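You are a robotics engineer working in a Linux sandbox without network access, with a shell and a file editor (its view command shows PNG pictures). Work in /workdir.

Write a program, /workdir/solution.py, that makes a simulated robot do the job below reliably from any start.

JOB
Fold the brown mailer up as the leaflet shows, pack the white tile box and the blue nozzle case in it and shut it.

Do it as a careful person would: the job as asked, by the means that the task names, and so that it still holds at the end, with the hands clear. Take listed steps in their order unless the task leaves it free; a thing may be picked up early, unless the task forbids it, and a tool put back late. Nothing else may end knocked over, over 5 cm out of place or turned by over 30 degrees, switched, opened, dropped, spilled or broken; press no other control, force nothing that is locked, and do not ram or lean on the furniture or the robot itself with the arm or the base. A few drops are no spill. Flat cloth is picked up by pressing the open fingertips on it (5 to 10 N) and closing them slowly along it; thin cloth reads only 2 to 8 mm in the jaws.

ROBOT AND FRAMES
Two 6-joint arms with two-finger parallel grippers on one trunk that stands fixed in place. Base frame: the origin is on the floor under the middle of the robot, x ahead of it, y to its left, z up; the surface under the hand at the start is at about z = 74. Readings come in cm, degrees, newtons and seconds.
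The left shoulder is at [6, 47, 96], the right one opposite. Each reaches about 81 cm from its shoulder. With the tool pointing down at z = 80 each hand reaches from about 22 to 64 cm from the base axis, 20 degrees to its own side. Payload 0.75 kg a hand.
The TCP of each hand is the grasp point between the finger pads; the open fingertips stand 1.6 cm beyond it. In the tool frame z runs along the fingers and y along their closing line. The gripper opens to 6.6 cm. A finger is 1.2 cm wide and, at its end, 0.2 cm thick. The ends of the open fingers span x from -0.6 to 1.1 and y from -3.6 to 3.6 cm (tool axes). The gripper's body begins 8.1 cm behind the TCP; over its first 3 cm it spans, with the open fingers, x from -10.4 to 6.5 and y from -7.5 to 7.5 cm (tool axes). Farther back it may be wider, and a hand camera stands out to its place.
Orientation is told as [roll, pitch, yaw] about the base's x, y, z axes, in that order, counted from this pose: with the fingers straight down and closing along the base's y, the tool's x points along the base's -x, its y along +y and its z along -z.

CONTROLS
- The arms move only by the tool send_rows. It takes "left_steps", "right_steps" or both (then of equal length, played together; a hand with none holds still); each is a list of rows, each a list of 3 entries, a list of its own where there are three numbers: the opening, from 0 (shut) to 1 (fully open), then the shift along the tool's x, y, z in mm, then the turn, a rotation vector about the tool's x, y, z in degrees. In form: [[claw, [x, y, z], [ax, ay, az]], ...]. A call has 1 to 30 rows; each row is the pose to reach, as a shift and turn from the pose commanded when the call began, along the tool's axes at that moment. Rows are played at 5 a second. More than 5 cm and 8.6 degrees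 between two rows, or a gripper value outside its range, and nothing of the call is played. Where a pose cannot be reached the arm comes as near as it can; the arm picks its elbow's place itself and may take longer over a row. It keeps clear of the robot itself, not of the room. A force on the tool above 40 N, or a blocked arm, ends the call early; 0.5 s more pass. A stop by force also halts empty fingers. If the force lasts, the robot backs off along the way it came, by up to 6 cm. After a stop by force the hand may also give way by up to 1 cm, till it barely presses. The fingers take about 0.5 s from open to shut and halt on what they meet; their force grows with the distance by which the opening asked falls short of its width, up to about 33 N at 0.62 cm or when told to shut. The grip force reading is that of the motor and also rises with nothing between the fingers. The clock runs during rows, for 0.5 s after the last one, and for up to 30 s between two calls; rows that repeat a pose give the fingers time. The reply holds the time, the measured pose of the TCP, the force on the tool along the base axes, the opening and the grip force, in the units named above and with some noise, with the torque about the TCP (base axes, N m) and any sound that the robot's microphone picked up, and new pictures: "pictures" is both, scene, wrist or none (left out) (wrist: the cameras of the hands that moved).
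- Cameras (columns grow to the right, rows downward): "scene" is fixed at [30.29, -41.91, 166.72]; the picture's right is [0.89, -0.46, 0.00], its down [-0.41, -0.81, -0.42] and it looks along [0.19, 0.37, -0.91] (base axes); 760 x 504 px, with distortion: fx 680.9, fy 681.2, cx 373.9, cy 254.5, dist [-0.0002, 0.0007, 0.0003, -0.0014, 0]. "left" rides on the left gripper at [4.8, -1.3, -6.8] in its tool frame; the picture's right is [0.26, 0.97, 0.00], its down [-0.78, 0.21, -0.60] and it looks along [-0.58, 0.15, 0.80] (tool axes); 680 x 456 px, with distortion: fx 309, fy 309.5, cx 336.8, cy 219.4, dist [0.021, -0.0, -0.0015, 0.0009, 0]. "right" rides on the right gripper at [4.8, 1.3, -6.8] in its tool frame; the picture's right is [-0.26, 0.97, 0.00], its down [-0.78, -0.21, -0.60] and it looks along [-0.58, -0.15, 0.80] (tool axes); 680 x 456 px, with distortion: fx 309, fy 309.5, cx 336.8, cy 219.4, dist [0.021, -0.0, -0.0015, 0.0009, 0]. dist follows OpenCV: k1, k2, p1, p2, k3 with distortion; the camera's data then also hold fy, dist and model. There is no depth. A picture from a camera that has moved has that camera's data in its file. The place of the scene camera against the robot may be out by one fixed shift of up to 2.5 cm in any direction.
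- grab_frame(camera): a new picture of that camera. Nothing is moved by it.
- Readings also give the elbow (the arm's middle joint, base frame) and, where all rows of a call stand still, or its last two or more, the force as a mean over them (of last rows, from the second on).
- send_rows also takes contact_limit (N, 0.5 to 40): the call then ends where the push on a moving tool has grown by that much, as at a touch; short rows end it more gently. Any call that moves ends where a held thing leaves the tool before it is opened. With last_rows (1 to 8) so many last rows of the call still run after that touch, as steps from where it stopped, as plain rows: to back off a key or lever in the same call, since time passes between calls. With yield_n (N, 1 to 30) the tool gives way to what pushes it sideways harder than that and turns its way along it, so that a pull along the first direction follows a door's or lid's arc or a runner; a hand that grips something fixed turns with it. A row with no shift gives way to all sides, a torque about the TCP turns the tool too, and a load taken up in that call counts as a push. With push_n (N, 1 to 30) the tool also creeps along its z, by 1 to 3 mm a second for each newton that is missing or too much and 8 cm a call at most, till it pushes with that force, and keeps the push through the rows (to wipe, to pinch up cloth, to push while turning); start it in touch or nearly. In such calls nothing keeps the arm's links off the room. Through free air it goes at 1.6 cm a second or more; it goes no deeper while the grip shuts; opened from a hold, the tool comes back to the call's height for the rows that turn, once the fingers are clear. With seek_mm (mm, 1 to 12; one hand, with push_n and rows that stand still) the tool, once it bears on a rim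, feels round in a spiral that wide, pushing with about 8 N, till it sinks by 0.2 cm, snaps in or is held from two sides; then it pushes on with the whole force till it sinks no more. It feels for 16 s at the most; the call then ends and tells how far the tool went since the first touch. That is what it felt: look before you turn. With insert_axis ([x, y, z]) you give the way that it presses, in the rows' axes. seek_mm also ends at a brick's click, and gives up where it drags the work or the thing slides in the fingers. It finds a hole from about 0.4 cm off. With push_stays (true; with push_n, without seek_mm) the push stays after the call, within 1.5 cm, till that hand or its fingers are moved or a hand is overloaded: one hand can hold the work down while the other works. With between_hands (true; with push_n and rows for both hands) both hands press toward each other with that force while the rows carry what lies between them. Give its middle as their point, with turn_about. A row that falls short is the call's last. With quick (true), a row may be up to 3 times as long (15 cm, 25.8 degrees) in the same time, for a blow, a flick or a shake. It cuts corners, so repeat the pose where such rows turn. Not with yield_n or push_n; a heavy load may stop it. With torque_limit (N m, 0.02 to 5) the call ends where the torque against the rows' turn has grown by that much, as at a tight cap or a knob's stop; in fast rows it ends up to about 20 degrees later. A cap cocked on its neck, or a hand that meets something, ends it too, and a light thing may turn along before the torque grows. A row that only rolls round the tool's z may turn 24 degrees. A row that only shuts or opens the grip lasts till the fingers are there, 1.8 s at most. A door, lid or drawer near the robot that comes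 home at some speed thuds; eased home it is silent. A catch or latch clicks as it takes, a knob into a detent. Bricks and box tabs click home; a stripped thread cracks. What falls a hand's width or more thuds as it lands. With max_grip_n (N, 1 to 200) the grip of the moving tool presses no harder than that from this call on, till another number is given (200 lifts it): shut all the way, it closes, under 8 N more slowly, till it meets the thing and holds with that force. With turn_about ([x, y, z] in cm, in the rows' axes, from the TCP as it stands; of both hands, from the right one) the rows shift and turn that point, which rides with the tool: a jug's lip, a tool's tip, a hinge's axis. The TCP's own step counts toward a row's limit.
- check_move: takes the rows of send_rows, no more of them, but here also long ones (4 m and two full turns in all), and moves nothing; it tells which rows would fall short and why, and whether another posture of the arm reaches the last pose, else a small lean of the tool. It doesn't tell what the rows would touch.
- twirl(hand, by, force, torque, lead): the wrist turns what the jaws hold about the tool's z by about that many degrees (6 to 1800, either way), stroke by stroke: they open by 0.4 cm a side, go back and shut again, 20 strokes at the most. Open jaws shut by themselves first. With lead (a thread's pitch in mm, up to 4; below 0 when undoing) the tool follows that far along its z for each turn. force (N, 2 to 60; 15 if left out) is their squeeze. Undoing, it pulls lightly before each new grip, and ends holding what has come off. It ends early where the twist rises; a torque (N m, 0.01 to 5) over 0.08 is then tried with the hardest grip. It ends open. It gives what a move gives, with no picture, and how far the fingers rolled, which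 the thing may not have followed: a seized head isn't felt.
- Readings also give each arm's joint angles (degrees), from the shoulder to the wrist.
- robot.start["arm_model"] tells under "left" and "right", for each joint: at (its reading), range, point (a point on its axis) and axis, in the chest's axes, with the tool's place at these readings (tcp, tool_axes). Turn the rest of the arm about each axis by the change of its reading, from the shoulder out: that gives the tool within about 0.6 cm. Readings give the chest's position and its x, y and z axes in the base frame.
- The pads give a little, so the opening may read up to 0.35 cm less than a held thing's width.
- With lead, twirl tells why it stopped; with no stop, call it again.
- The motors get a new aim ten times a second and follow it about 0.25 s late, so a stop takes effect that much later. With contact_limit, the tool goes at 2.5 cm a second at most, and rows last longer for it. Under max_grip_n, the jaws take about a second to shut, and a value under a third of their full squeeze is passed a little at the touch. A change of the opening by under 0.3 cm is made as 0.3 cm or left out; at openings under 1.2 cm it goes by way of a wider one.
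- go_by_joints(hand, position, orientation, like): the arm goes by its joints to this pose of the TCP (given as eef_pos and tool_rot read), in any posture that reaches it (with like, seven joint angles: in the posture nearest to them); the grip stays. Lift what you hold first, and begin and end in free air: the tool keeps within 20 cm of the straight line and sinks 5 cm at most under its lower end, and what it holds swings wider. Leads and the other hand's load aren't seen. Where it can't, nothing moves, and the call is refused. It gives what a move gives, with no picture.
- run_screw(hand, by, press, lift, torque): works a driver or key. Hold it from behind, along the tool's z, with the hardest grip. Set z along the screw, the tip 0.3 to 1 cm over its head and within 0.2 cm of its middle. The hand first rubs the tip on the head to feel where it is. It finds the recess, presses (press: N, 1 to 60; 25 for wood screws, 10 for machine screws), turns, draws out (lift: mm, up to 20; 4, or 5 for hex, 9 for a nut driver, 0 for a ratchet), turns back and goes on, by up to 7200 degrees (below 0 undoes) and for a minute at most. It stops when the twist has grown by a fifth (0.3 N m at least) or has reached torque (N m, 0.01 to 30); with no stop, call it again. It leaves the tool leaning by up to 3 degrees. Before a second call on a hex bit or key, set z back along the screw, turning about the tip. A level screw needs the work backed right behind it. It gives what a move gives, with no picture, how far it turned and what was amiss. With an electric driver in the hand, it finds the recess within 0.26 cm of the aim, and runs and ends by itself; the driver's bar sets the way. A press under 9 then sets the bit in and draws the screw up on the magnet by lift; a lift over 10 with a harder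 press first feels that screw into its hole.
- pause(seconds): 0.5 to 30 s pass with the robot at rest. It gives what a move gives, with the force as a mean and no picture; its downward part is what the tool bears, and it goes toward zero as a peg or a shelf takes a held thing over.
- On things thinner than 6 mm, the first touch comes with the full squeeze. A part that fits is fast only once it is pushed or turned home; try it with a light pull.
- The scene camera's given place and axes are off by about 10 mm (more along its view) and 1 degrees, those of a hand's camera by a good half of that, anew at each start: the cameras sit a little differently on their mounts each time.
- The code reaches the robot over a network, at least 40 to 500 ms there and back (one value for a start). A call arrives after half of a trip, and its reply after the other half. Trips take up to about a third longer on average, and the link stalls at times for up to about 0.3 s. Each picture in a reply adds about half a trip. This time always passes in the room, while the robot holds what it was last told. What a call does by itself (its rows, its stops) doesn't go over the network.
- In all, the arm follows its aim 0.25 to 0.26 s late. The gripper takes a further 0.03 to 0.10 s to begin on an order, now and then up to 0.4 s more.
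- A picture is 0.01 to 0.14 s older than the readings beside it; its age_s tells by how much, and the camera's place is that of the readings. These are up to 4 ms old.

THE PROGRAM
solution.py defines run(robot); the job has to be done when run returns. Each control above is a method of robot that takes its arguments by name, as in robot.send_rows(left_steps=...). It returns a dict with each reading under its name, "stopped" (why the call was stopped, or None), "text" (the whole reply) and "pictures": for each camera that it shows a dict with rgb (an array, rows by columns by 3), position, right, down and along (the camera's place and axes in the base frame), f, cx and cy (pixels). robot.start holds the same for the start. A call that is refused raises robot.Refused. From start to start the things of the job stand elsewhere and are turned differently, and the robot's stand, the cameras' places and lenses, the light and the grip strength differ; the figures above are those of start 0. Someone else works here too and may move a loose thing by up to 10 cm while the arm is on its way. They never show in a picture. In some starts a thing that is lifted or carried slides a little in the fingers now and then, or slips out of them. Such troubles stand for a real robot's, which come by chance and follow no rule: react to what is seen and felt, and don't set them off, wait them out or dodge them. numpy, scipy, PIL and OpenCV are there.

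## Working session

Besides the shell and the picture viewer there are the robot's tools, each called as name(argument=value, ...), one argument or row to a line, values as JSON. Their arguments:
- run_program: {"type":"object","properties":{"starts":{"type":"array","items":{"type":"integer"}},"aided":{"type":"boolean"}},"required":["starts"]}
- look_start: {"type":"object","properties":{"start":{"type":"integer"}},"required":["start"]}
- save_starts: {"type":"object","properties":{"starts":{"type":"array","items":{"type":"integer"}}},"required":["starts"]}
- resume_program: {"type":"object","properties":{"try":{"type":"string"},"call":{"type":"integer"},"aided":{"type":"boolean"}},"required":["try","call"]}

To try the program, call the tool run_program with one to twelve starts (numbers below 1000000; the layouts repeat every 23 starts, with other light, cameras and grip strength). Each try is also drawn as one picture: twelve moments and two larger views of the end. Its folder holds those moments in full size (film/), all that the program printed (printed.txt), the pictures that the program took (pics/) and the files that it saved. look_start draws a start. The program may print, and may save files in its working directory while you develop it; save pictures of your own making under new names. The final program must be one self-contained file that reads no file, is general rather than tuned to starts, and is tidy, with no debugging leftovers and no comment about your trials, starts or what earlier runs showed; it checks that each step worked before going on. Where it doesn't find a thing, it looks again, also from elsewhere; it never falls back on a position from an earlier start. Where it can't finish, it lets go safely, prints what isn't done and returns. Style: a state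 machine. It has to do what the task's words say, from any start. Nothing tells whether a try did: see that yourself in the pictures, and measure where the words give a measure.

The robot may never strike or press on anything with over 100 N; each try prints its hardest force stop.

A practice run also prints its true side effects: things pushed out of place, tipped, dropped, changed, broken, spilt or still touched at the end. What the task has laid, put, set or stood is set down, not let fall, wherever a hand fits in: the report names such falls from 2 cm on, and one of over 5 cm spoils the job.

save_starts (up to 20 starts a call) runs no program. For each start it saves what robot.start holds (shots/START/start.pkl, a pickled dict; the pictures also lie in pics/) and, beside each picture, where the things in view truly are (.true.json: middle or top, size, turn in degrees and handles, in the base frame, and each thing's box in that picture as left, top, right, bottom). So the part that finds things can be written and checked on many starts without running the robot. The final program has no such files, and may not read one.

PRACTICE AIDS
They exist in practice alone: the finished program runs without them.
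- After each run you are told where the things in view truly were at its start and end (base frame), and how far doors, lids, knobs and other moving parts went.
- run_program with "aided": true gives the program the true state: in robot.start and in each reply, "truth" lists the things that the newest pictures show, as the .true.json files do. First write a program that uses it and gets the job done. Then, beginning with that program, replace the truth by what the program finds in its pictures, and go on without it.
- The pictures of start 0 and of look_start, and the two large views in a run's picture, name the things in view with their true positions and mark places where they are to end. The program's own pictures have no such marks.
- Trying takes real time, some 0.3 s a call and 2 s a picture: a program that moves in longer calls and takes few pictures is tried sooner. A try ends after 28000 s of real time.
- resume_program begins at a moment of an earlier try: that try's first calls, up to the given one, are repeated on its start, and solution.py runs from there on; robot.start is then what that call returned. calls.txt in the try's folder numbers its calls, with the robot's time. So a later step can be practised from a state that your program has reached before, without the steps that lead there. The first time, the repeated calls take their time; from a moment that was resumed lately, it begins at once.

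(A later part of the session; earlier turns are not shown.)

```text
truly, at the start (base frame, cm): brown mailer middle [30.4, -5.7, 74.1], turned -150.0 degrees; white tile box middle [59.2, 9.2, 74.8], turned -109.0 degrees; brown mailer inside top [30.6, -6.0, 74.3], turned -150.0 degrees; blue nozzle case middle [31.2, -30.0, 74.9], turned -109.0 degrees; brown mailer lid middle [38.0, -18.9, 74.1], turned to -0.0 degrees (shut 90.0, open 0.0); brown mailer right lid wing middle [29.8, -23.6, 74.1], turned to 0.0 degrees (shut 90.0, open 0.0); brown mailer tuck flap middle [41.6, -25.1, 74.1], turned to -0.0 degrees (shut 90.0, open 0.0); brown mailer back wall middle [34.3, -12.4, 74.1], turned to -0.0 degrees (shut 90.0, open 0.0); brown mailer right back ear middle [25.5, -17.2, 74.1], turned to 0.0 degrees (shut 90.0, open 0.0); brown mailer left lid wing middle [46.1, -14.2, 74.1], turned to 0.0 degrees (shut 90.0, open 0.0); brown mailer front wall middle [26.6, 0.9, 74.1], turned to 0.0 degrees (shut 90.0, open 0.0); brown mailer left back ear middle [42.8, -7.3, 74.1], turned to 0.0 degrees (shut 90.0, open 0.0); brown mailer left front ear middle [35.3, 5.8, 74.1], turned to -0.0 degrees (shut 90.0, open 0.0); brown mailer right outer wall middle [20.5, -11.4, 74.1], turned to -0.0 degrees (shut 90.0, open 0.0); brown mailer right wall top middle [17.6, -13.1, 74.1], turned to -0.0 degrees (shut 90.0, open 0.0); brown mailer left outer wall middle [40.3, 0.0, 74.1], turned to -0.0 degrees (shut 90.0, open 0.0)
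truly, at the end (base frame, cm): brown mailer middle [36.6, -2.5, 74.1], turned -93.0 degrees; brown mailer right wall top middle [36.1, -10.5, 80.2], turned to 91.7 degrees (shut 90.0, open 0.0); brown mailer right outer wall middle [36.1, -10.8, 77.2], turned to 89.6 degrees (shut 90.0, open 0.0); brown mailer right lid wing middle [36.4, -9.7, 77.8], turned to 89.8 degrees (shut 90.0, open 0.0); brown mailer right inner wall middle [36.2, -10.1, 77.3], turned to 87.6 degrees (shut 90.0, open 0.0); brown mailer left wall top middle [37.1, 5.5, 80.2], turned to 94.0 degrees (shut 90.0, open 0.0); brown mailer left outer wall middle [37.1, 5.9, 77.2], turned to 89.6 degrees (shut 90.0, open 0.0); brown mailer left inner wall middle [37.1, 5.1, 77.2], turned to 85.3 degrees (shut 90.0, open 0.0); brown mailer left lid wing middle [37.2, 4.6, 77.8], turned to 92.6 degrees (shut 90.0, open 0.0); brown mailer lid middle [36.7, -2.5, 80.0], turned to 91.5 degrees (shut 90.0, open 0.0); brown mailer front wall middle [31.9, -2.2, 77.2], turned to 89.2 degrees (shut 90.0, open 0.0); brown mailer tuck flap middle [32.2, -2.2, 77.1], turned to 88.1 degrees (shut 90.0, open 0.0); brown mailer back wall middle [41.2, -2.8, 77.2], turned to 91.3 degrees (shut 90.0, open 0.0); leaflet middle [66.5, -33.0, 87.3], turned -129.0 degrees
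truly, parts that move: brown mailer lid turns from 90 (shut) to 0 (open) degrees: -0 at the start, -91.4 to 91.5 on the way, 91.5 at the end; brown mailer right lid wing turns from 90 (shut) to 0 (open) degrees: 0 at the start, -1.1 to 172 on the way, 89.8 at the end; brown mailer tuck flap turns from 90 (shut) to 0 (open) degrees: -0 at the start, -0.4 to 116.9 on the way, 88.1 at the end; brown mailer back wall turns from 90 (shut) to 0 (open) degrees: -0 at the start, -0.6 to 143.9 on the way, 91.3 at the end; brown mailer right back ear turns from 90 (shut) to 0 (open) degrees: 0 at the start, -18.6 to 172 on the way, 89.4 at the end; brown mailer left lid wing turns from 90 (shut) to 0 (open) degrees: 0 at the start, -2.5 to 172 on the way, 92.6 at the end; brown mailer front wall turns from 90 (shut) to 0 (open) degrees: 0 at the start, 0 to 131.9 on the way, 89.2 at the end; brown mailer left back ear turns from 90 (shut) to 0 (open) degrees: 0 at the start, -18.6 to 126.5 on the way, 89.4 at the end
The mailer is folded, packed and shut.
```

```bash
cd /workdir && wc -l src/*.py solution.py && ls runs | tail -30 && cat dev/proof.py
```

```text
   330 src/a_motion.py
    58 src/b_mailer.py
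   249 src/c_vision.py
   164 src/d_cameras.py
   324 src/e_bench.py
   753 src/f_job.py
  1878 solution.py
  3756 total
062_start37
063_start37
064_start31
065_start42
066_start27
067_start37
068_start100
068_start101
068_start102
068_start103
068_start104
068_start105
068_start106
068_start107
068_start108
068_start109
068_start110
068_start111
069_start112
069_start113
069_start114
069_start115
069_start116
069_start117
069_start118
069_start119
069_start120
069_start121
069_start122
069_start130
import sys,glob,cv2,json,os,numpy as np
run=sys.argv[1]; rows=[]
def crop(f,p,r):
    im=cv2.imread(f); c=json.load(open(f[:-3]+'json')); d=np.array(p)-c['position']
    z=d@c['along']; u=int(c['cx']+c['f']*(d@c['right'])/z); v=int(c['cy']+c['f']*(d@c['down'])/z); h=int(c['f']*r/z)
    im=cv2.copyMakeBorder(im,400,400,400,400,0); return cv2.resize(im[v+400-h:v+400+h,u+400-h:u+400+h],(170,170),interpolation=cv2.INTER_CUBIC)
for d in sorted(glob.glob(f'/workdir/runs/{run}_*')):
    P=sorted(glob.glob(d+'/pics/*.png')); sc=[f for f in P if 'scene' in f]
    L=[f for f in P if 'left' in f]; R=[f for f in P if 'right' in f]
    m=[36.5,0,77]
    row=np.hstack([crop(sc[-5],m,11),crop(sc[-1],m,11),crop(L[-1],m,12),crop(R[-1],m,12)])
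    cv2.putText(row,d.split('start')[1],(2,14),0,.5,(0,255,255),1); rows.append(row)
while len(rows)%2: rows.append(0*rows[0])
cv2.imwrite('/tmp/a.png',np.vstack([np.hstack(rows[i:i+2]) for i in range(0,len(rows),2)]))
```

```bash
cd /workdir && cat src/f_job.py
```

```text
# --------------------------------------------------------------------- job

class State(Enum):
    """The steps of the job in their order; each says what it is to achieve."""
    SURVEY = "find the mailer and the things"
    CLEAR = "make room for the folding"
    CENTRE = "slide the blank between the hands"
    CALIBRATE = "measure the hands against the blank"
    FRONT = "fold the front wall up"
    BACK = "fold the back wall up"
    RIGHT_EARS = "fold the right ears in"
    LEFT_EARS = "fold the left ears in"
    LEFT_SIDE = "fold and lock the left side wall"
    SQUARE = "set the back wall upright"
    RIGHT_SIDE = "fold and lock the right side wall"
    SEAT = "press both side walls home"
    PACK_TILES = "pack the tile box"
    PACK_NOZZLES = "pack the nozzle case"
    RIGHT_WING = "bend the lid's right wing"
    LEFT_WING = "bend the lid's left wing"
    TUCK = "bend the tuck flap"
    SHUT = "shut the lid"
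    DONE = "leave the hands clear"


ATTEMPTS = 5
# The pose of the mailer that suits both arms best, and the room that the hands need low over the table around it.
BEST_X = 36.1
HANDS_ROOM = ((-4, 9, 35), (9, 21, 25))
# Azimuth, elevation and roll of the hand for the calibration pictures.
FIRST_VIEWS = ((0, 80, -90), (30, 55, -90), (0, 55, -140), (0, 35, 180), (0, 70, 180), (0, 85, 0))
SECOND_VIEWS = ((0, 85, -40), (0, 50, -90), (45, 50, -90), (40, 50, -150), (0, 20, 180), (0, 55, 150), (0, 70, 180))
# Places on the blank where a fingertip can drag it.
DRAG_POINTS = [(x, y * s) for x, y in ((0, 5), (0, 11.5), (0, 18), (7.7, 5.5), (15, 4), (22, 2)) for s in (1, -1)]


class Job(Bench):
    """The state machine. A step raises Trouble where it has not worked, and is then tried anew."""

    def __init__(self, robot):
        super().__init__(robot)
        self.state = State.SURVEY
        self.attempts = Counter()
        self.clearance = None
        self.parked = {}

    def steps(self):
        """What each state does. A step may give the state to go to; else the next one follows."""
        return {
            State.SURVEY: self.survey,
            State.CLEAR: self.make_room,
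            State.CENTRE: self.centre,
            State.CALIBRATE: self.refine_calibration,
            State.FRONT: lambda: self.raise_front("right"),
            State.BACK: lambda: self.raise_back("left"),
            State.RIGHT_EARS: lambda: self.fold_ears("right"),
            State.LEFT_EARS: lambda: self.fold_ears("left"),
            State.LEFT_SIDE: lambda: self.fold_side("left"),
            State.SQUARE: lambda: self.square_back("left"),
            State.RIGHT_SIDE: lambda: self.fold_side("right"),
            State.SEAT: self.seat_sides,
            State.PACK_TILES: lambda: self.pack(TILES, 2.5),
            State.PACK_NOZZLES: lambda: self.pack(NOZZLES, -2.9),
            State.RIGHT_WING: lambda: self.fold_wing("right"),
            State.LEFT_WING: lambda: self.fold_wing("left"),
            State.TUCK: lambda: self.fold_tuck("left"),
            State.SHUT: lambda: self.shut("left"),
        }

    def run(self):
        order, steps = list(State), self.steps()
        while self.state is not State.DONE and self.attempts[self.state] < ATTEMPTS:
            self.attempts[self.state] += 1
            try:
                self.state = steps[self.state]() or order[order.index(self.state) + 1]
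            except (Trouble, self.robot.Refused) as trouble:
                print(f"Could not {self.state.value}: {trouble}.")
                self.let_go()
        with suppress(Trouble, self.robot.Refused):
            self.stand_back(*LOOKOUTS[0])
        if self.state is State.DONE:
            print("The mailer is folded, packed and shut.")
        else:
            print("Not done: " + "; ".join(state.value for state in order[order.index(self.state):-1]) + ".")

    def let_go(self):
        """Free both hands, the holding one last, and see how the mailer has been left."""
        for hand in sorted(SIDE, key=lambda hand: hand == self.holder):
            with suppress(Trouble, self.robot.Refused):
                self.put_back(hand)
            with suppress(Trouble, self.robot.Refused):
                self.withdraw(hand)
        self.holder = None
        if self.workplace:
            doubts = self.mailer.doubt
            doubts.update({crease: max(doubt, 15) for crease, doubt in doubts.items() if doubt > .1})
            with suppress(Trouble, self.robot.Refused):
                self.inspect(*SIDE)

    # Getting ready

    def survey(self):
        for lookout in LOOKOUTS:
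            self.stand_back(*lookout)
            blank, scenes = Mailer(vec(36, 0, TABLE), 0), [self.cameras.view("scene")]
            if blank.search(scenes[0], 40, 180) > .4:
                break
        else:
            raise Trouble("the mailer is not to be seen")
        self.cameras.start_series(blank)
        self.cameras.sight(scenes[0])
        for hand, s in SIDE.items():
            middle = blank.origin + 4 * blank.axes[:, 0]
            target = vec(np.clip(middle[0], 38, 42), s * np.clip(s * middle[1] + 5, -10, 22), TABLE)
            for angles in FIRST_VIEWS:
                key = self.from_base(self.cameras.key(hand, aim(hand, *angles), target, 26))
                if self.posture(hand, key) is not None:
                    self.travel({hand: [key]})
                    self.cameras.sight(self.cameras.view(hand))
            scenes.append(self.cameras.view("scene"))
            self.stand_back(*LOOKOUTS[hand == "right"])
        self.adopt(self.cameras.calibrate())
        scenes.append(self.cameras.view("scene"))
        for view in scenes:
            view.position, view.axes = scenes[-1].position, scenes[-1].axes
        self.find(TILES, NOZZLES)
        self.clearance = TableMap(scenes, self.mailer, self.places.values())
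        self.workplace = self.choose_workplace()

    def choose_workplace(self):
        """The pose near the best one in which the base lies well on the table and the lid runs into nothing."""
        def cost(blank):
            base, *_, lid, tuck = blank.polygons()[:5]
            want = np.r_[3 - self.clearance(base), .5 - self.clearance(np.vstack([lid, tuck]))]
            return 2 * max(0, want.max()) + abs(blank.origin[1])

        return min((Mailer(vec(BEST_X, y, TABLE), 0) for y in range(-3, 2)), key=cost)

    def on_the_way(self, share):
        """The blank after this share of its way to the workplace."""
        goal = self.workplace
        return Mailer(self.origin + share * (goal.origin - self.origin),
                      self.mailer.yaw + share * wrap(goal.yaw - self.mailer.yaw))

    def room_around(self, points):
        """How far points lie from where the blank will slide and the hands will work."""
        way = map(self.on_the_way, np.linspace(0, 1, 11))
        swept = np.vstack([POINTS[::3] @ blank.axes.T + blank.origin for blank in way])
        x, y, _ = ((points - self.workplace.origin) @ self.workplace.axes).T
        return np.min([cKDTree(swept).query(points)[0]]
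                      + [np.max([near - x, x - far, np.abs(y) - side], 0) for near, far, side in HANDS_ROOM], 0)

    def make_room(self):
        if not all(self.places.values()):
            self.find(TILES, NOZZLES)
        for _ in range(4):
            in_the_way = [thing for thing, place in self.places.items() if self.room_around(place.p[None])[0] < 4.5
                          and not (thing in self.parked and norm(place.p - self.parked[thing]) < 3)]
            if not in_the_way:
                return
            self.park(in_the_way[0])
            self.find(TILES, NOZZLES)
        raise Trouble("a thing keeps getting in the way")

    def park(self, thing):
        """Move a thing to the nearest spot where it is out of the way."""
        hand = self.pick(thing)
        key, start = self.key(hand), self.loads[hand][1]
        spots = grid(vec(44, SIDE[hand] * 30), 30, 2, TABLE).reshape(-1, 3)
        room = np.min([self.room_around(spots) - 5.5, self.clearance(spots) - 5.5]
                      + [np.linalg.norm(spots - place.p, axis=1) - 12 for place in self.places.values() if place], 0)
        merit = 8 * np.minimum(room, 0) + np.minimum(room, 2) - np.linalg.norm(spots - start.p, axis=1) / 4
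        places = (Place(p, -25 * SIDE[hand]) for p in spots[np.argsort(-merit)] if 28 < p[0] < 57)
        place = next((place for place in places if self.reaches(hand, place)), None)
        require(place, f"there is no room for the {thing.name}")
        goal = self.from_base(thing_key(hand, place, GRASP_HEIGHT, 0))
        self.go({hand: [shifted(key, 2.6 * EZ), shifted(goal, 2.6 * EZ)]}, step=1.5)
        self.set_down(hand, thing, goal)
        self.parked[thing] = place.p

    def plan_drag(self):
        """Where on the blank each hand presses, and what share of the way they can take it."""
        for share in (1, .6, .3):
            ends = [self.mailer, self.on_the_way(share)]
            usable = {hand: [point for point in DRAG_POINTS if all(self.can_drag(hand, blank, point) for blank in ends)]
                      for hand in SIDE}

            def merit(pair):
                left, right = vec(*pair[0], 0), vec(*pair[1], 0)
                apart = min((blank.axes @ (left - right))[1] for blank in ends)
                return min(apart, 22) - .3 * norm((left + right) / 2 - 2 * EX) if apart > 12 else -np.inf

            pairs = [(left, right) for left in usable["left"] for right in usable["right"]]
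            if pairs and max(map(merit, pairs)) > -np.inf:
                return dict(zip(SIDE, max(pairs, key=merit))), share
        raise Trouble("the hands cannot both reach the blank")

    def can_drag(self, hand, blank, point):
        p = blank.origin + blank.axes @ vec(*point, 0)
        return p[0] > 27 and self.posture(hand, self.drag_key(hand, blank, point, -2)) is not None

    def drag_key(self, hand, blank, point, height=0, force=ZERO):
        p = blank.origin + blank.axes @ vec(*point, CARD + height)
        return self.from_base(Key(p, aim(hand, 0, 68, 180), 0, force))

    def centre(self):
        for tolerance in (.8, .8, 1, 1.3, 1.6, 2, 2):
            if self.look(shift=1) > 3:
                return State.CLEAR
            if self.strayed() < tolerance:
                return None
            points, share = self.plan_drag()
            self.travel({hand: [self.drag_key(hand, self.mailer, points[hand], 5)] for hand in SIDE})
            if self.look() > 1.5:
                return State.CLEAR
            down = ((1, ZERO), (0, ZERO), (0, -6 * EZ))
            self.go({hand: [self.drag_key(hand, self.mailer, points[hand], *stage) for stage in down] for hand in SIDE},
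                    step=1.2)
            way, paths = [self.on_the_way(u) for u in np.linspace(0, share, 5)], {}
            for hand, point in points.items():
                paths[hand] = [self.drag_key(hand, b, point, 0, -6 * EZ + 2 * unit(
                    b.origin - a.origin + (b.axes - a.axes) @ vec(*point, 0))) for a, b in zip(way, way[1:])]
            self.go(paths, dwell=1)
            self.go({hand: [self.drag_key(hand, way[-1], points[hand], height) for height in (0, 5)] for hand in SIDE},
                    step=2)
            self.adopt(way[-1])
        raise Trouble("the blank does not stay where it is put")

    def refine_calibration(self):
        self.cameras.start_series(self.mailer)
        for angles in SECOND_VIEWS:
            self.travel({hand: [self.cameras.key(hand, aim(hand, *angles), vec(3, 11 * s, 0), 23)]
                         for hand, s in SIDE.items()})
            for hand in SIDE:
                self.cameras.sight(self.cameras.view(hand))
        self.travel({hand: [self.vantage(hand)] for hand in SIDE})
        for camera in ("scene", *SIDE):
            self.cameras.sight(self.cameras.view(camera))
        self.adopt(self.cameras.calibrate())

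    # Front and back wall

    def raise_front(self, hand):
        """One hand holds the base down. The other lifts the wall's edge by friction, then gets under it."""
        other, s = OTHER[hand], SIDE[hand]
        prying = leaning(-10, aim(hand, 0, 70, 180))
        # Friction holds only while the blank stands still, so the first hold is in line with the push.
        in_line = Key(vec(1.6, 4.2 * s, 5), leaning(16, aim(other, 0, 56, 180)), 0)
        aside = Key(vec(.8, -.5 * s, 4), aim(other, 0, 65, 180), 0)
        over_edge = Key(vec(-7.5, 8 * s, 5 + 6 * sin(self.mailer["front"])), prying, 1)
        flat = self.mailer["front"] < 5
        self.travel({other: [in_line if flat else aside], hand: [over_edge]})
        require(self.look() < 1, "the blank has been moved")
        if flat:
            if self.strayed() > 2.5:
                return State.CENTRE
            self.press_base(other, in_line)
            for depth in (-.1, .05, -.2):
                self.pry(hand, prying, 0, 33, depth)
                self.mailer.expect("front", 8, 6)
                self.look(hand)
                if self.mailer["front"] > 5:
                    break
            else:
                raise Trouble("its edge stays on the table")
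            self.lift(other, 3 * EZ)
        self.press_base(other, aside)
        self.look(hand)
        self.pry(hand, prying, self.mailer["front"], 85)
        self.mailer.expect("front", 40, 25)
        self.go(self.braced(hand, [wall_key(hand, 86, .3, height=4.2), wall_key(hand, 88, .2)]), step=.4)
        self.pinch_wall(hand, 88)
        self.lift(other, vec(0, -5 * s, 7))
        return None

    def pry(self, hand, R, start, end, depth=0):
        """Swing the front wall up with one pad pressed against its edge, aiming this deep into the table."""
        hinge, length = vec(-4.64, 4.8 * SIDE[hand], 0), 6.06
        beyond = min(1.3, 1.3 * length * sin(start))

        def outward(angle):
            return vec(-cos(angle), 0, sin(angle))

        def force(angle):
            lift = np.clip((angle - start - 4) / 4, 0, 2.5)
            return -np.interp(angle, (15, 60), (7, 3.2)) * outward(angle) + lift * outward(angle + 90)

        def key(angle, gap=0, rise=0, push=ZERO, grip=1):
            at = finger_key(hinge + length * outward(angle) + beyond * R[:, 2] + vec(-gap, 0, rise), R, grip, -EX, push)
            return shifted(at, max(0, finger_key(rise * EZ, R, grip, -EX).p[2] - at.p[2]) * EZ)

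        self.go({hand: [key(start, .8, 2.5), key(start, .6, 1)]}, step=2)
        self.settle(hand)
        self.go({hand: [key(start, .5, rise) for rise in (.6, .3, -depth)]})
        self.go(self.braced(hand, [key(start, gap, -depth) for gap in (.25, 0)]
                            + [key(start, 0, -depth, share * force(start)) for share in (.25, .5, .75, 1)]))
        angles = start + np.degrees(np.r_[.15:1.1:.15, 1.3:9:.3] / length)
        angles = angles[angles <= max(end, start + 2)]
        self.go(self.braced(hand, [key(a, push=force(a), grip=np.interp(a, (50, 85), (1, .5))) for a in angles]))
< truncated lines 302-461 >
...r, top, inner)
            else:
                self.gather_side(hand, outer)
            clicked = self.latch(hand)
            for crease, angle in zip(creases, (90, 85, 95) if clicked else (54, 50, 50)):
                self.mailer.expect(crease, angle, 4 if clicked else 18)
            self.inspect(hand)
            outer, top, inner = (self.mailer[crease] for crease in creases)
            if outer > 80 and top + inner > 150:
                break
        else:
            raise Trouble("its tab has not caught")
        for crease in creases + [hand + " front ear", hand + " back ear"]:
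            self.mailer.expect(crease, 90, .01)

    def roll_side(self, hand, outer, top, inner):
        """Raise the outer wall and roll the inner wall over the ears."""
        s = SIDE[hand]
        # The angles of the three creases, the hand's elevation and opening, and where it touches the inner wall.
        stages = [(25, 15, 0, 45, 0, 3.5), (55, 18, 0, 45, 0, 3), (90, 20, 5, 45, 0, 2.5), (90, 20, 5, 45, .85, 2.5),
                  (90, 50, 10, 50, .9, 2.5), (90, 85, 10, 58, .85, 2.8), (90, 90, 40, 68, .7, 3.5),
                  (90, 80, 80, 75, .4, 3.6)]
        if outer < 15:
            under = [Key(vec(.45, s * y, z), aim(hand, 0, 45, -90), 0) for y, z in ((23, 7), (23, .7), (19.2, .7))]
            self.travel({hand: under[:1]})
            self.go({hand: under[1:2]}, step=2)
            self.slip_under(hand, under[2], 8)
        else:
            behind = flap_key(hand, outer, top, inner, 45, 0, 2.5, 1.5)
            self.travel({hand: [shifted(behind, vec(0, 3 * s, 3))]})
            self.go({hand: [behind]}, step=1)
        for stage in stages[0 if outer < 15 else 1:]:
            holding = self.held(87 if stage[0] < 90 else 90, press=12)
            self.go({hand: [flap_key(hand, *stage)], self.holder: [holding]}, step=.6)

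    def gather_side(self, hand, outer):
        """Take a side that has been rolled and has sprung back between the fingers again."""
        behind = outer_key(hand, outer, 30, 1, 2)
        self.travel({hand: [shifted(behind, vec(0, 4 * SIDE[hand], 2))]})
        self.go({hand: [behind], self.holder: [self.held(press=12)]}, step=1.5)
        stages = ((outer, 30, 1), (max(outer, 75), 38, 1), (90, 45, 1), (90, 60, .85), (90, 70, .65), (90, 76, .4))
        self.go({hand: [outer_key(hand, *stage) for stage in stages]}, step=.5, turn=4)

    def latch(self, hand):
        """Squeeze the double wall and rock it, which works the inner wall down. Tells whether the tab clicked."""
        s, clicks = SIDE[hand], self.clicks

        def rock(*stages):
            for elevation, grip in stages:
                key = Key(vec(.45, s * (7.9 if elevation > 85 else 7.6), 2.9), aim(hand, 0, elevation, -90), grip)
                self.go({hand: [key]}, turn=3, dwell=1, max_grip_n=25)

        rock((88, 0))
        for _ in range(4):
            if self.clicks > clicks:
                break
            outward = ((88, .3), (78, .33), (78, 0)) if self.arms[hand].width < 1.15 else ((80, 0), (72, 0))
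            rock(*outward, (84, 0), (93, 0))
        self.go({hand: [Key(vec(.45, s * 8, 2.9), aim(hand, 0, 90, -90), .45)]}, dwell=2)
        self.lift(hand, 6.5 * EZ)
        return self.clicks > clicks

    def seat(self, *hands):
        """Press on top of side walls, so that their tabs are right home."""
        tops = {hand: pad_key(vec(0, 7.85 * SIDE[hand], 6.35), aim(hand, 0, 74, -90)) for hand in hands}
        self.travel({hand: [shifted(top, 4 * EZ)] for hand, top in tops.items()})
        self.go({hand: [shifted(top, .9 * EZ)] for hand, top in tops.items()}, step=2)
        self.settle(*hands)
        self.go({hand: [top, top._replace(force=-12 * EZ)] for hand, top in tops.items()}, dwell=1)
        self.go({hand: [top, shifted(top, 5 * EZ)] for hand, top in tops.items()}, step=2)

    def square_back(self, hand):
        self.take_wall(OTHER[hand])
        if self.mailer["back"] < 82:
            self.push_back_home(hand)
            self.inspect(hand)
        if self.mailer["back"] < 82:
            self.mailer.expect("back", 80, 12)
            self.look(hand)
        require(self.mailer["back"] >= 82, "it has sprung back")
        self.seat(hand)

    def push_back_home(self, hand):
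        """Push the back wall against the finished side wall by a wing of the lid. Rocking frees an ear that jams."""
        back, slope, wing = self.wing_state(hand)
        wing += 5
        grip = self.take_wing(hand, back, slope, wing)

        def push(*stages):
            for angle, force in stages:
                key = wing_key(hand, angle, 20, wing, 0, vec(-force, 0, -.2 * force), **grip)
                self.go(self.braced(hand, [key]), step=.4, dwell=1)

        self.go({self.holder: [self.held(press=15)]})
        self.mailer.expect("back", 80, 12)
        push(*(stage for stage in ((back + 6, 1), (70, 2)) if stage[0] > back))
        for easing in (2.5, 0, 0, 0, 0):
            push((77, easing), (83, 3), (88, 3.5), (92, 5))
            gave_way = self.lag(hand)[0] > .1
            push((92, 8))
            if gave_way:
                break
        rest = wing_key(hand, 88, 45, wing, 0, **grip)
        self.go(self.braced(hand, [wing_key(hand, 90, 20, wing, 0, **grip), rest, rest._replace(grip=.4)]))
        self.go({hand: [wing_key(hand, 88, 45, wing, .4, x=13.8, y=15)], self.holder: [self.held(press=10)]}, step=2)
        self.mailer.expect("back", 87, 10)

    def seat_sides(self):
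        self.leave_wall()
        self.travel({hand: [self.vantage(hand)] for hand in SIDE})
        self.look(*SIDE)
        self.seat(*SIDE)
        self.inspect(*SIDE)

    # Packing

    def lies_inside(self, thing):
        """Whether a thing lies on the base, clear of where the lid's flaps go."""
        place = self.places.get(thing)
        if not place:
            return False
        p, R = self.local(place.p, rot(place.yaw * EZ))
        x, y = np.abs(R[:2, :2]) @ (thing.length / 2, thing.width / 2)
        return -4.15 < p[0] - x and p[0] + x < 4.9 and abs(p[1]) + y < 6.9

    def pack(self, thing, y):
        if not self.places[thing]:
            self.find(thing)
        lies = self.axes.T @ (self.places[thing].p - self.origin)
        if abs(lies[0]) > 4.6 or abs(lies[1]) > 8:
            hand = self.carry_in(thing, y)
        else:
            hand = "left" if y > 0 else "right"
            if not self.lies_inside(thing):
                self.slide(hand, thing, [pad_key(vec(*p, CARD + thing.height), aim(hand, 0, 80, 180))
                                         for p in (lies[:2], (.4, y))])
        self.inspect(hand)
        self.places[thing] = self.spot_thing(thing, (hand, "scene"), self.origin, 9, TABLE + CARD)
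        require(self.lies_inside(thing), "it does not lie well in the mailer")

    def carry_in(self, thing, y):
        """Bring a thing low over the table to the mailer's side, and over the wall. Gives the hand that did it."""
        hand = self.pick(thing)

        def key(x, y, height):
            place = Place(self.origin + self.axes @ vec(x, y, 0), self.mailer.yaw)
            return self.from_base(thing_key(hand, place, height, 0))

        beside = 22 * SIDE[hand]
        self.go({hand: [shifted(self.key(hand), 2 * EZ), key(0, beside, 2.5)]}, step=1.5)
        self.check_grip(hand, thing)
        self.look(OTHER[hand])
        self.go({hand: [key(0, .8 * beside, 8.5), key(.4, y, 8.5)]}, step=2)
        self.look(OTHER[hand])
        self.set_down(hand, thing, key(.4, y, CARD + GRASP_HEIGHT))
        return hand

    # The lid

    def fold_wing(self, hand):
        self.take_wall(OTHER[hand])
        self.inspect(hand)
        if self.mailer[hand + " wing"] < 45:
            self.bend_wing(hand)
            self.inspect(hand)
            require(self.mailer[hand + " wing"] > 40, "it has sprung back")
        if self.mailer[hand + " wing"] < 82:
            self.flatten_wing(hand)
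            self.inspect(hand)
            require(self.mailer[hand + " wing"] > 78, "it has sprung back")

    def bend_wing(self, hand):
        """Take a wing from the lid's edge and turn it past the right angle."""
        s, (back, slope, wing) = SIDE[hand], self.wing_state(hand)

        def key(slope, wing, grip=0, gap=0):
            Q, t = wing_pose(hand, back, slope - back, wing)
            slant = np.interp(wing, (30, 115), (first_slant, 30))
            R = tool(-Q[:, 0] * cos(slant) - s * Q[:, 1] * sin(slant), s * Q[:, 1])
            return pad_key(Q @ vec(15.8, s * 9.9, CARD / 2) + t - gap * R[:, 2], R, grip)

        for first_slant in (34, 42, 50, 58):
            if self.posture(hand, shifted(key(slope, wing, .5, 4), .7 * EX)) is not None:
                break
        self.travel({hand: [shifted(key(slope, wing, .5, 4), vec(0, 3 * s, 3)), key(slope, wing, .5, 4)]})
        self.go({hand: [key(slope, wing, .5), key(slope, wing, .2)]}, step=1.5)
        self.pinch(hand, key(slope, wing), 33)
        self.mailer.expect(hand + " wing", 58, 15)
        turning = [key(np.interp(a, (wing, 100), (slope, 68)), a) for a in (30, 50, 70, 90, 105, 112, 120) if a > wing]
        self.go({hand: [k for k in turning if self.posture(hand, shifted(k, .7 * EX)) is not None]}, dwell=1)
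        self.go({hand: [key(62, 90), key(54, 60), key(54, 60, .3)]})
        self.go({hand: [key(54, 60, .3, 4.5)]}, step=2)

    def flatten_wing(self, hand):
        """Squeeze a bent wing flat on the lid, so that it springs back no farther than square."""
        s = SIDE[hand]
        Q, t = fold(self.mailer.angles)["lid"]

        def key(y, front, rear):
            p = Q @ vec(15.9, s * y, (front + rear) / 2) + t
            return pad_key(p, tool(-s * Q[:, 1], -Q[:, 0]), (front - rear) / 6.6)

        def swung(angle, rear):
            return key(7.2 + 3.6 * cos(angle), 3.6 * sin(angle) + .3, rear)

        self.travel({hand: [shifted(key(14, 3.4, -1.2), vec(0, 2 * s, 4)), key(14, 3.4, -1.2)]})
        self.go({hand: [key(9.5, 3.4, -1.2)]}, step=1.5, max_grip_n=20)
        self.mailer.expect(hand + " wing", 90, 12)
        self.go({hand: [swung(75, -1.1), swung(95, -1), swung(115, -.5), swung(135, -.1), swung(155, 0)]})
        self.go({hand: [key(3.6, CARD, CARD)]}, dwell=2)
        self.go({hand: [swung(150, -.5), swung(120, -.9), swung(90, -1), key(12, 3.9, -1)]}, step=1.2)
        self.go({hand: [shifted(key(16, 3.9, -1), 4 * EZ)]}, step=3)

    def place_backstop(self, hand, *cameras):
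        self.travel({hand: [backstop_key(hand, 2.2, 7.5)]})
        self.look(*cameras)
        self.go({hand: [backstop_key(hand, 1.2)]}, step=2)
        self.go({hand: [backstop_key(hand)]}, dwell=1)

    def fold_tuck(self, hand):
        """Bring the lid half over by the tuck flap and crease the flap there, against the other hand."""
        other = OTHER[hand]
        lid, tuck = self.mailer["back"] + self.mailer["lid"] - 90, self.mailer["tuck"]
        if lid < -15:
            self.take_wall(other)
        self.travel({hand: [tuck_key(hand, lid, tuck, .5, y=12)]})
        self.go({hand: [tuck_key(hand, lid, tuck, .5), tuck_key(hand, lid, tuck, .2)]}, step=1.5)
        self.pinch(hand, tuck_key(hand, lid, tuck), 25)
        self.mailer.expect("tuck", 45, 20)
        if self.holder:
            self.go({hand: [tuck_key(hand, -40, angle) for angle in (20, 40, 60, 85) if angle > tuck]}, dwell=1)
            self.leave_wall()
            self.travel({other: [self.vantage(other)]})
        self.mailer.expect("lid", 0, 20)
        stages = ((-20, 85, 2), (0, 85, 3), (15, 80, 3), (28, 75, 2.5), (36, 75, 2), (42, 85, 2))
        self.go({hand: [tuck_key(hand, a, b, 0, -press * EZ) for a, b, press in stages if a > min(lid, 40)]})
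        self.mailer.expect("lid", 47, 5)
        self.mailer.expect("tuck", 75, 8)
        self.look(other)
        self.place_backstop(other)
        creasing = tuck_key(hand, 42, 102, 0, vec(2.3, 0, -1.5))
        self.go({hand: [creasing], other: [backstop_key(other, push=1.8)]}, dwell=1)
        self.go({hand: [tuck_key(hand, 22, 55), tuck_key(hand, 18, 52, .25)], other: [backstop_key(other)]}, dwell=1)
        self.go({hand: [tuck_key(hand, 16, 52, .25, y=12)]}, step=1.5)
        self.mailer.expect("lid", 11, 10)
        self.mailer.expect("tuck", 52, 10)
        self.inspect(hand)
        require(self.mailer["tuck"] > 35, "it has sprung back")

    def lead_tuck_in(self, hand):
        """Lead the tuck flap in behind the front wall with one finger, till the other finger bears on the lid."""
        other, s = OTHER[hand], SIDE[hand]
        if norm(self.key(other).p - backstop_key(other).p) > 3:
            self.place_backstop(other, hand)
        lid, tuck = self.mailer["back"] + self.mailer["lid"] - 90, self.mailer["tuck"]
        above = guide_key(hand, lid, tuck, 12, 1, 2.5)
        self.travel({hand: [shifted(above, vec(0, 9 * s, 2)), above]})
        self.go({hand: [guide_key(hand, lid, tuck, 12, 1, .6)]}, step=1.5)
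        self.settle(hand)
        self.mailer.expect("lid", 55, 20)
        self.mailer.expect("tuck", 65, 20)
        # The angles of lid and tuck flap, and the hand's lean and opening.
        stages = ((22, 54, 12, 1), (31, 58, 12, 1), (38, 63, 12, 1), (43, 70, 12, 1), (46, 78, 13, 1), (48, 88, 15, 1),
                  (49, 98, 17, 1), (50, 108, 20, .9), (52, 113, 21, .8), (56, 113, 21, .8), (60, 111, 21, .8))
        for stage in stages:
            if sum(stage[:2]) > lid + tuck:
                key = guide_key(hand, *stage, force=guide_force(*stage[:2]))
                self.go({hand: [key], other: [backstop_key(other, push=.8 * key.force[0])]}, step=.4, dwell=1)
        self.go({hand: [lid_key(hand, 61, 18, .8, 3.5)]}, step=.4, dwell=1)
        self.go({hand: [lid_key(hand, 62, 12, 1, 4)], other: [backstop_key(other)]}, step=.3, turn=3, dwell=1)
        self.go({other: [backstop_key(other, 2), backstop_key(other, 2.7, 7)]}, step=1.5)

    def shut(self, hand):
        """Press the lid home, then see from low down that it stays level with the walls."""
        if self.mailer["back"] + self.mailer["lid"] < 152:
            self.lead_tuck_in(hand)
        else:
            self.travel({hand: [shifted(lid_key(hand, 66, 0, 1, 0), 3 * EZ)]})
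        for angle, lean, press in ((66, 0, 4.5), (75, -8, 5), (84, -10, 6), (91, -10, 8), (92, -10, 12)):
            self.go({hand: [lid_key(hand, angle, lean, 1, press)]}, step=.4, turn=4, dwell=1)
        pressed_to = self.at(hand)[2]
        self.lift(hand, 8 * EZ)
        flaps = ("tuck", "left wing", "right wing")
        for crease in ("lid", *flaps):
            self.mailer.expect(crease, 90, 25)
        self.inspect(*SIDE, elevation=34)
        require(pressed_to < 7.2, "it does not go all the way down")
        require(self.mailer["back"] + self.mailer["lid"] > 173, "it has sprung open")
        require(min(self.mailer[flap] for flap in flaps) > 60, "a flap has stayed outside")


def run(robot):
    Job(robot).run()
```

```bash
cd /workdir && sed -n 300,465p src/f_job.py
```

```text
        angles = angles[angles <= max(end, start + 2)]
        self.go(self.braced(hand, [key(a, push=force(a), grip=np.interp(a, (50, 85), (1, .5))) for a in angles]))
        if end < 80:
            last = angles[-1]
            self.go(self.braced(hand, [key(last, push=force(last) / 2), key(last), key(last, .5), key(last, 1.2)]))

    def wing_state(self, hand):
        return self.mailer["back"], self.mailer["back"] + self.mailer["lid"], self.mailer[hand + " wing"]

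    def take_wing(self, hand, back, slope, wing):
        """Pinch a wing that stands off the table, tilting it to this angle. Tells where on it the fingers are."""
        def key(grip, y=9):
            return wing_key(hand, *self.wing_state(hand), grip, y=y)._replace(R=wing_key(hand, back, slope, wing, 0).R)

        self.travel({hand: [shifted(key(.6, 15), 2 * EZ)]})
        self.go({hand: [key(.6, 13.5), key(.6), key(.2)]}, step=1.5)
        self.pinch(hand, wing_key(hand, back, slope, wing, 0))
        return self.grip_on_wing(hand, back, slope, wing)

    def grip_on_wing(self, hand, back, slope, wing):
        R, t = wing_pose(hand, back, slope - back, wing)
        x, y, _ = R.T @ (self.at(hand) - t)
        return {"x": x, "y": abs(y)}

    def raise_back(self, hand):
        """Draw the back wall well past upright by a wing of the lid, so that it stays up."""
        other, s = OTHER[hand], SIDE[hand]
        pressing = Key(vec(-2.7, 1.5 * s, 8), leaning(-10, aim(other, 0, 68, 180)), 0)
        flat = self.mailer["back"] < 12
        if flat:
            under = [finger_key(vec(15, s * y, z), wing_key(hand, 0, 0, 42, 0).R, .5, -EZ)
                     for y, z in ((14.5, 5), (14, .7), (10.3, .7))]
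            self.take_wall(other)
            self.travel({hand: under[:2]})
            self.slip_under(hand, under[2], 10)
            self.go({other: [self.held(100, press=6), self.held(130, press=6)]}, dwell=1)
            self.go({other: [self.held(90, press=4), self.held(72), self.held(72, .35)]}, dwell=1)
            self.go({other: [self.held(72, .35, height=8), pressing]}, step=2)
            self.holder = None
            self.mailer.expect("front", 68, 4)
            self.mailer.expect(hand + " wing", 8, 4)
            self.mailer.expect("back", 2, 2)
            self.mailer.expect("lid", 0, 2)
            self.look()
        else:
            self.travel({other: [shifted(pressing, 2 * EZ)]})
        # The pinch jerks the blank, so the other hand bears down hard only after it.
        self.press_base(other, pressing, 6)
        start = self.mailer["back"]
        if flat:
            self.go({hand: [wing_key(hand, 4, 4, 38, .4, x=13.8, y=8.2)]})
            self.pinch(hand, wing_key(hand, 3, 3, 38, 0, x=13.8, y=8.2), 33)
            grip = self.grip_on_wing(hand, 1, 3, 38)
        else:
            grip = self.take_wing(hand, *self.wing_state(hand)[:2], 34)
        require(grip["y"] < 10.2, "the fingers have not got far enough onto the wing")
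        self.go({other: [self.key(other)._replace(force=-13 * EZ)]})

        def path(back):
            along, across = vec(cos(back), 0, sin(back)), vec(-sin(back), 0, cos(back))
            force = (np.interp(back, (3, 15, 40, 65, 110, 150), (0, 2, 2.5, 3.8, 4.2, 6)) * across
                     - np.interp(back, (6, 30), (0, 2.5)) * along)
            slope = np.interp(back, (0, 25, 45, 70, 120, 158), (0, 24, 34, 36, 44, 56))
            return wing_key(hand, back, slope, np.interp(back, (6, 45, 110, 158), (38, 30, 27, 30)), 0, force, **grip)

        for crease, angle, doubt in (("back", 45, 20), ("lid", -30, 15), (hand + " wing", 17, 5)):
            self.mailer.expect(crease, angle, doubt)
        self.follow(hand, path, [angle for angle in (18, 35, 50, 65, 82, 99, 116, 134, 152) if angle > start + 5])
        rest = wing_key(hand, 80, 34, 25, 0, **grip)
        easing = [wing_key(hand, 125, 46, 27, 0, -2 * EZ, **grip), wing_key(hand, 100, 38, 25, 0, -EZ, **grip)]
        self.go(self.braced(hand, easing + [rest, rest._replace(grip=.4)]), step=1)
        self.go({hand: [wing_key(hand, 80, 34, 25, .4, x=13.8, y=14)]}, step=2)
        self.lift(other, 8 * EZ)
        self.mailer.expect("back", 68, 12)
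        self.mailer.expect("lid", -44, 8)
        for side in SIDE:
            self.mailer.expect(side + " back ear", -14, 10)
        self.inspect(*SIDE)
        require(self.mailer["back"] > 56, "it has sprung back")

    def slip_under(self, hand, key, tilt):
        """The holding hand tips the mailer, so that the other can get a finger under its far side."""
        self.go({self.holder: [self.held(), self.held(tilt=tilt)]}, turn=3)
        self.go({hand: [key]})
        self.go({self.holder: [self.held(), self.held(88, press=13)]}, turn=3)

    def follow(self, hand, path, marks):
        """Go along a path from mark to mark, pushing the harder the more the hand trails."""
        push = 0
        for mark in marks:
            key, ahead = path(mark), unit(path(mark + .5).p - path(mark - .5).p)
            for _ in range(3):
                self.go(self.braced(hand, [key._replace(force=key.force + push * ahead)]), step=.6)
                behind = self.lag(hand) @ ahead
                push = np.clip(push + 1.2 * behind, -2, 4)
                if behind < .7:
                    break

    # Ears and side walls

    def fold_ears(self, hand):
        self.take_wall(OTHER[hand])
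        for _ in range(3):
            if self.mailer[hand + " back ear"] < 35:
                self.fold_back_ear(hand)
            if self.mailer[hand + " front ear"] < 55:
                self.flatten_ear(hand, "front")
            self.inspect(hand)
            if self.mailer[hand + " back ear"] >= 35 and self.mailer[hand + " front ear"] >= 55:
                return
        raise Trouble("an ear still stands out")

    def fold_back_ear(self, hand):
        """Push a back ear round from the side, low enough for the fingers to pass under the lid's wing."""
        ear, R, rest = hand + " back ear", aim(hand, 0, 38, -90), self.mailer["back"]

        def key(angle, back, along=3, gap=0, push=0):
            x = np.interp(back, (55, 75), (7.5, 6.9))
            p, n = spot({"back": back, ear: angle}, ear, x, (8 + along) * SIDE[hand], -.1 - gap)
            p = p - .45 * n
            return pad_key(vec(*p[:2], max(p[2], 1.3)), R, 0, push * n)

        start = min(self.mailer[ear], 0) - 5
        first, last = key(start, rest, 3.6, 1.2 - 1.8 * sin(start)), key(70, rest, gap=1.5)
        self.travel({hand: [shifted(first, -4 * R[:, 2])]})
        self.go({hand: [first]}, step=1.5)
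        self.mailer.expect(ear, 58, 32)
        self.go({hand: [key(start + 10, rest, 3.2), key(20, 80, push=1), key(50, 80, push=1.2),
                        key(90, 78, 2.7, push=1.2), key(130, 70, 3.2, push=1.2)]})
        if norm(self.lag(hand)) > 2:
            self.mailer.expect(ear, 15, 25)
        self.go({hand: [key(95, rest, 2.8), last, shifted(last, -3 * R[:, 2])]}, step=1.5)
        self.mailer.expect("back", min(rest, 63), 10)

    def flatten_ear(self, hand, wall):
        """From above, push an ear of an upright wall nearly flat on it, so that it springs back to about square."""
        ear, s = f"{hand} {wall} ear", 1 if wall == "back" else -1
        R = leaning(-24 if wall == "back" else 8, aim(hand, 0, 72, -90))

        def key(angle, gap=0, rise=0, push=0):
            p, n = spot({wall: 90, ear: angle}, ear, 8.4 * s, 11 * SIDE[hand], -.1 - gap)
            return pad_key(p - .55 * n + rise * EZ, R, 0, push * n)

        start = max(-5, min(self.mailer[ear] - 25, 40))
        self.travel({hand: [key(start, .8, 4.5)]})
        self.go({hand: [key(start, .8)]}, step=2)
        self.mailer.expect(ear, 82, 12 if start > 0 else 28)
        sweep = [key(angle, push=np.interp(angle, (110, 170), (0, 3))) for angle in range(10, 171, 20) if angle > start]
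        self.go(self.braced(hand, sweep), dwell=1)
        self.go(self.braced(hand, [key(150), key(130), key(130, rise=4.5)]), step=1.5)

    def fold_side(self, hand):
        creases = [f"{hand} {name}" for name in ("outer", "top", "inner")]
        self.take_wall(OTHER[hand])
        if self.mailer[creases[0]] < 15 and self.mailer["back"] > 78:
            self.flatten_ear(hand, "back")
        for _ in range(2):
            outer, top, inner = (self.mailer[crease] for crease in creases)
            for crease, angle in zip(creases, (50, 45, 40)):
                self.mailer.expect(crease, angle, 20)
            if top + inner < 50:
                self.roll_side(hand, outer, top, inner)
            else:
                self.gather_side(hand, outer)
            clicked = self.latch(hand)
            for crease, angle in zip(creases, (90, 85, 95) if clicked else (54, 50, 50)):
```

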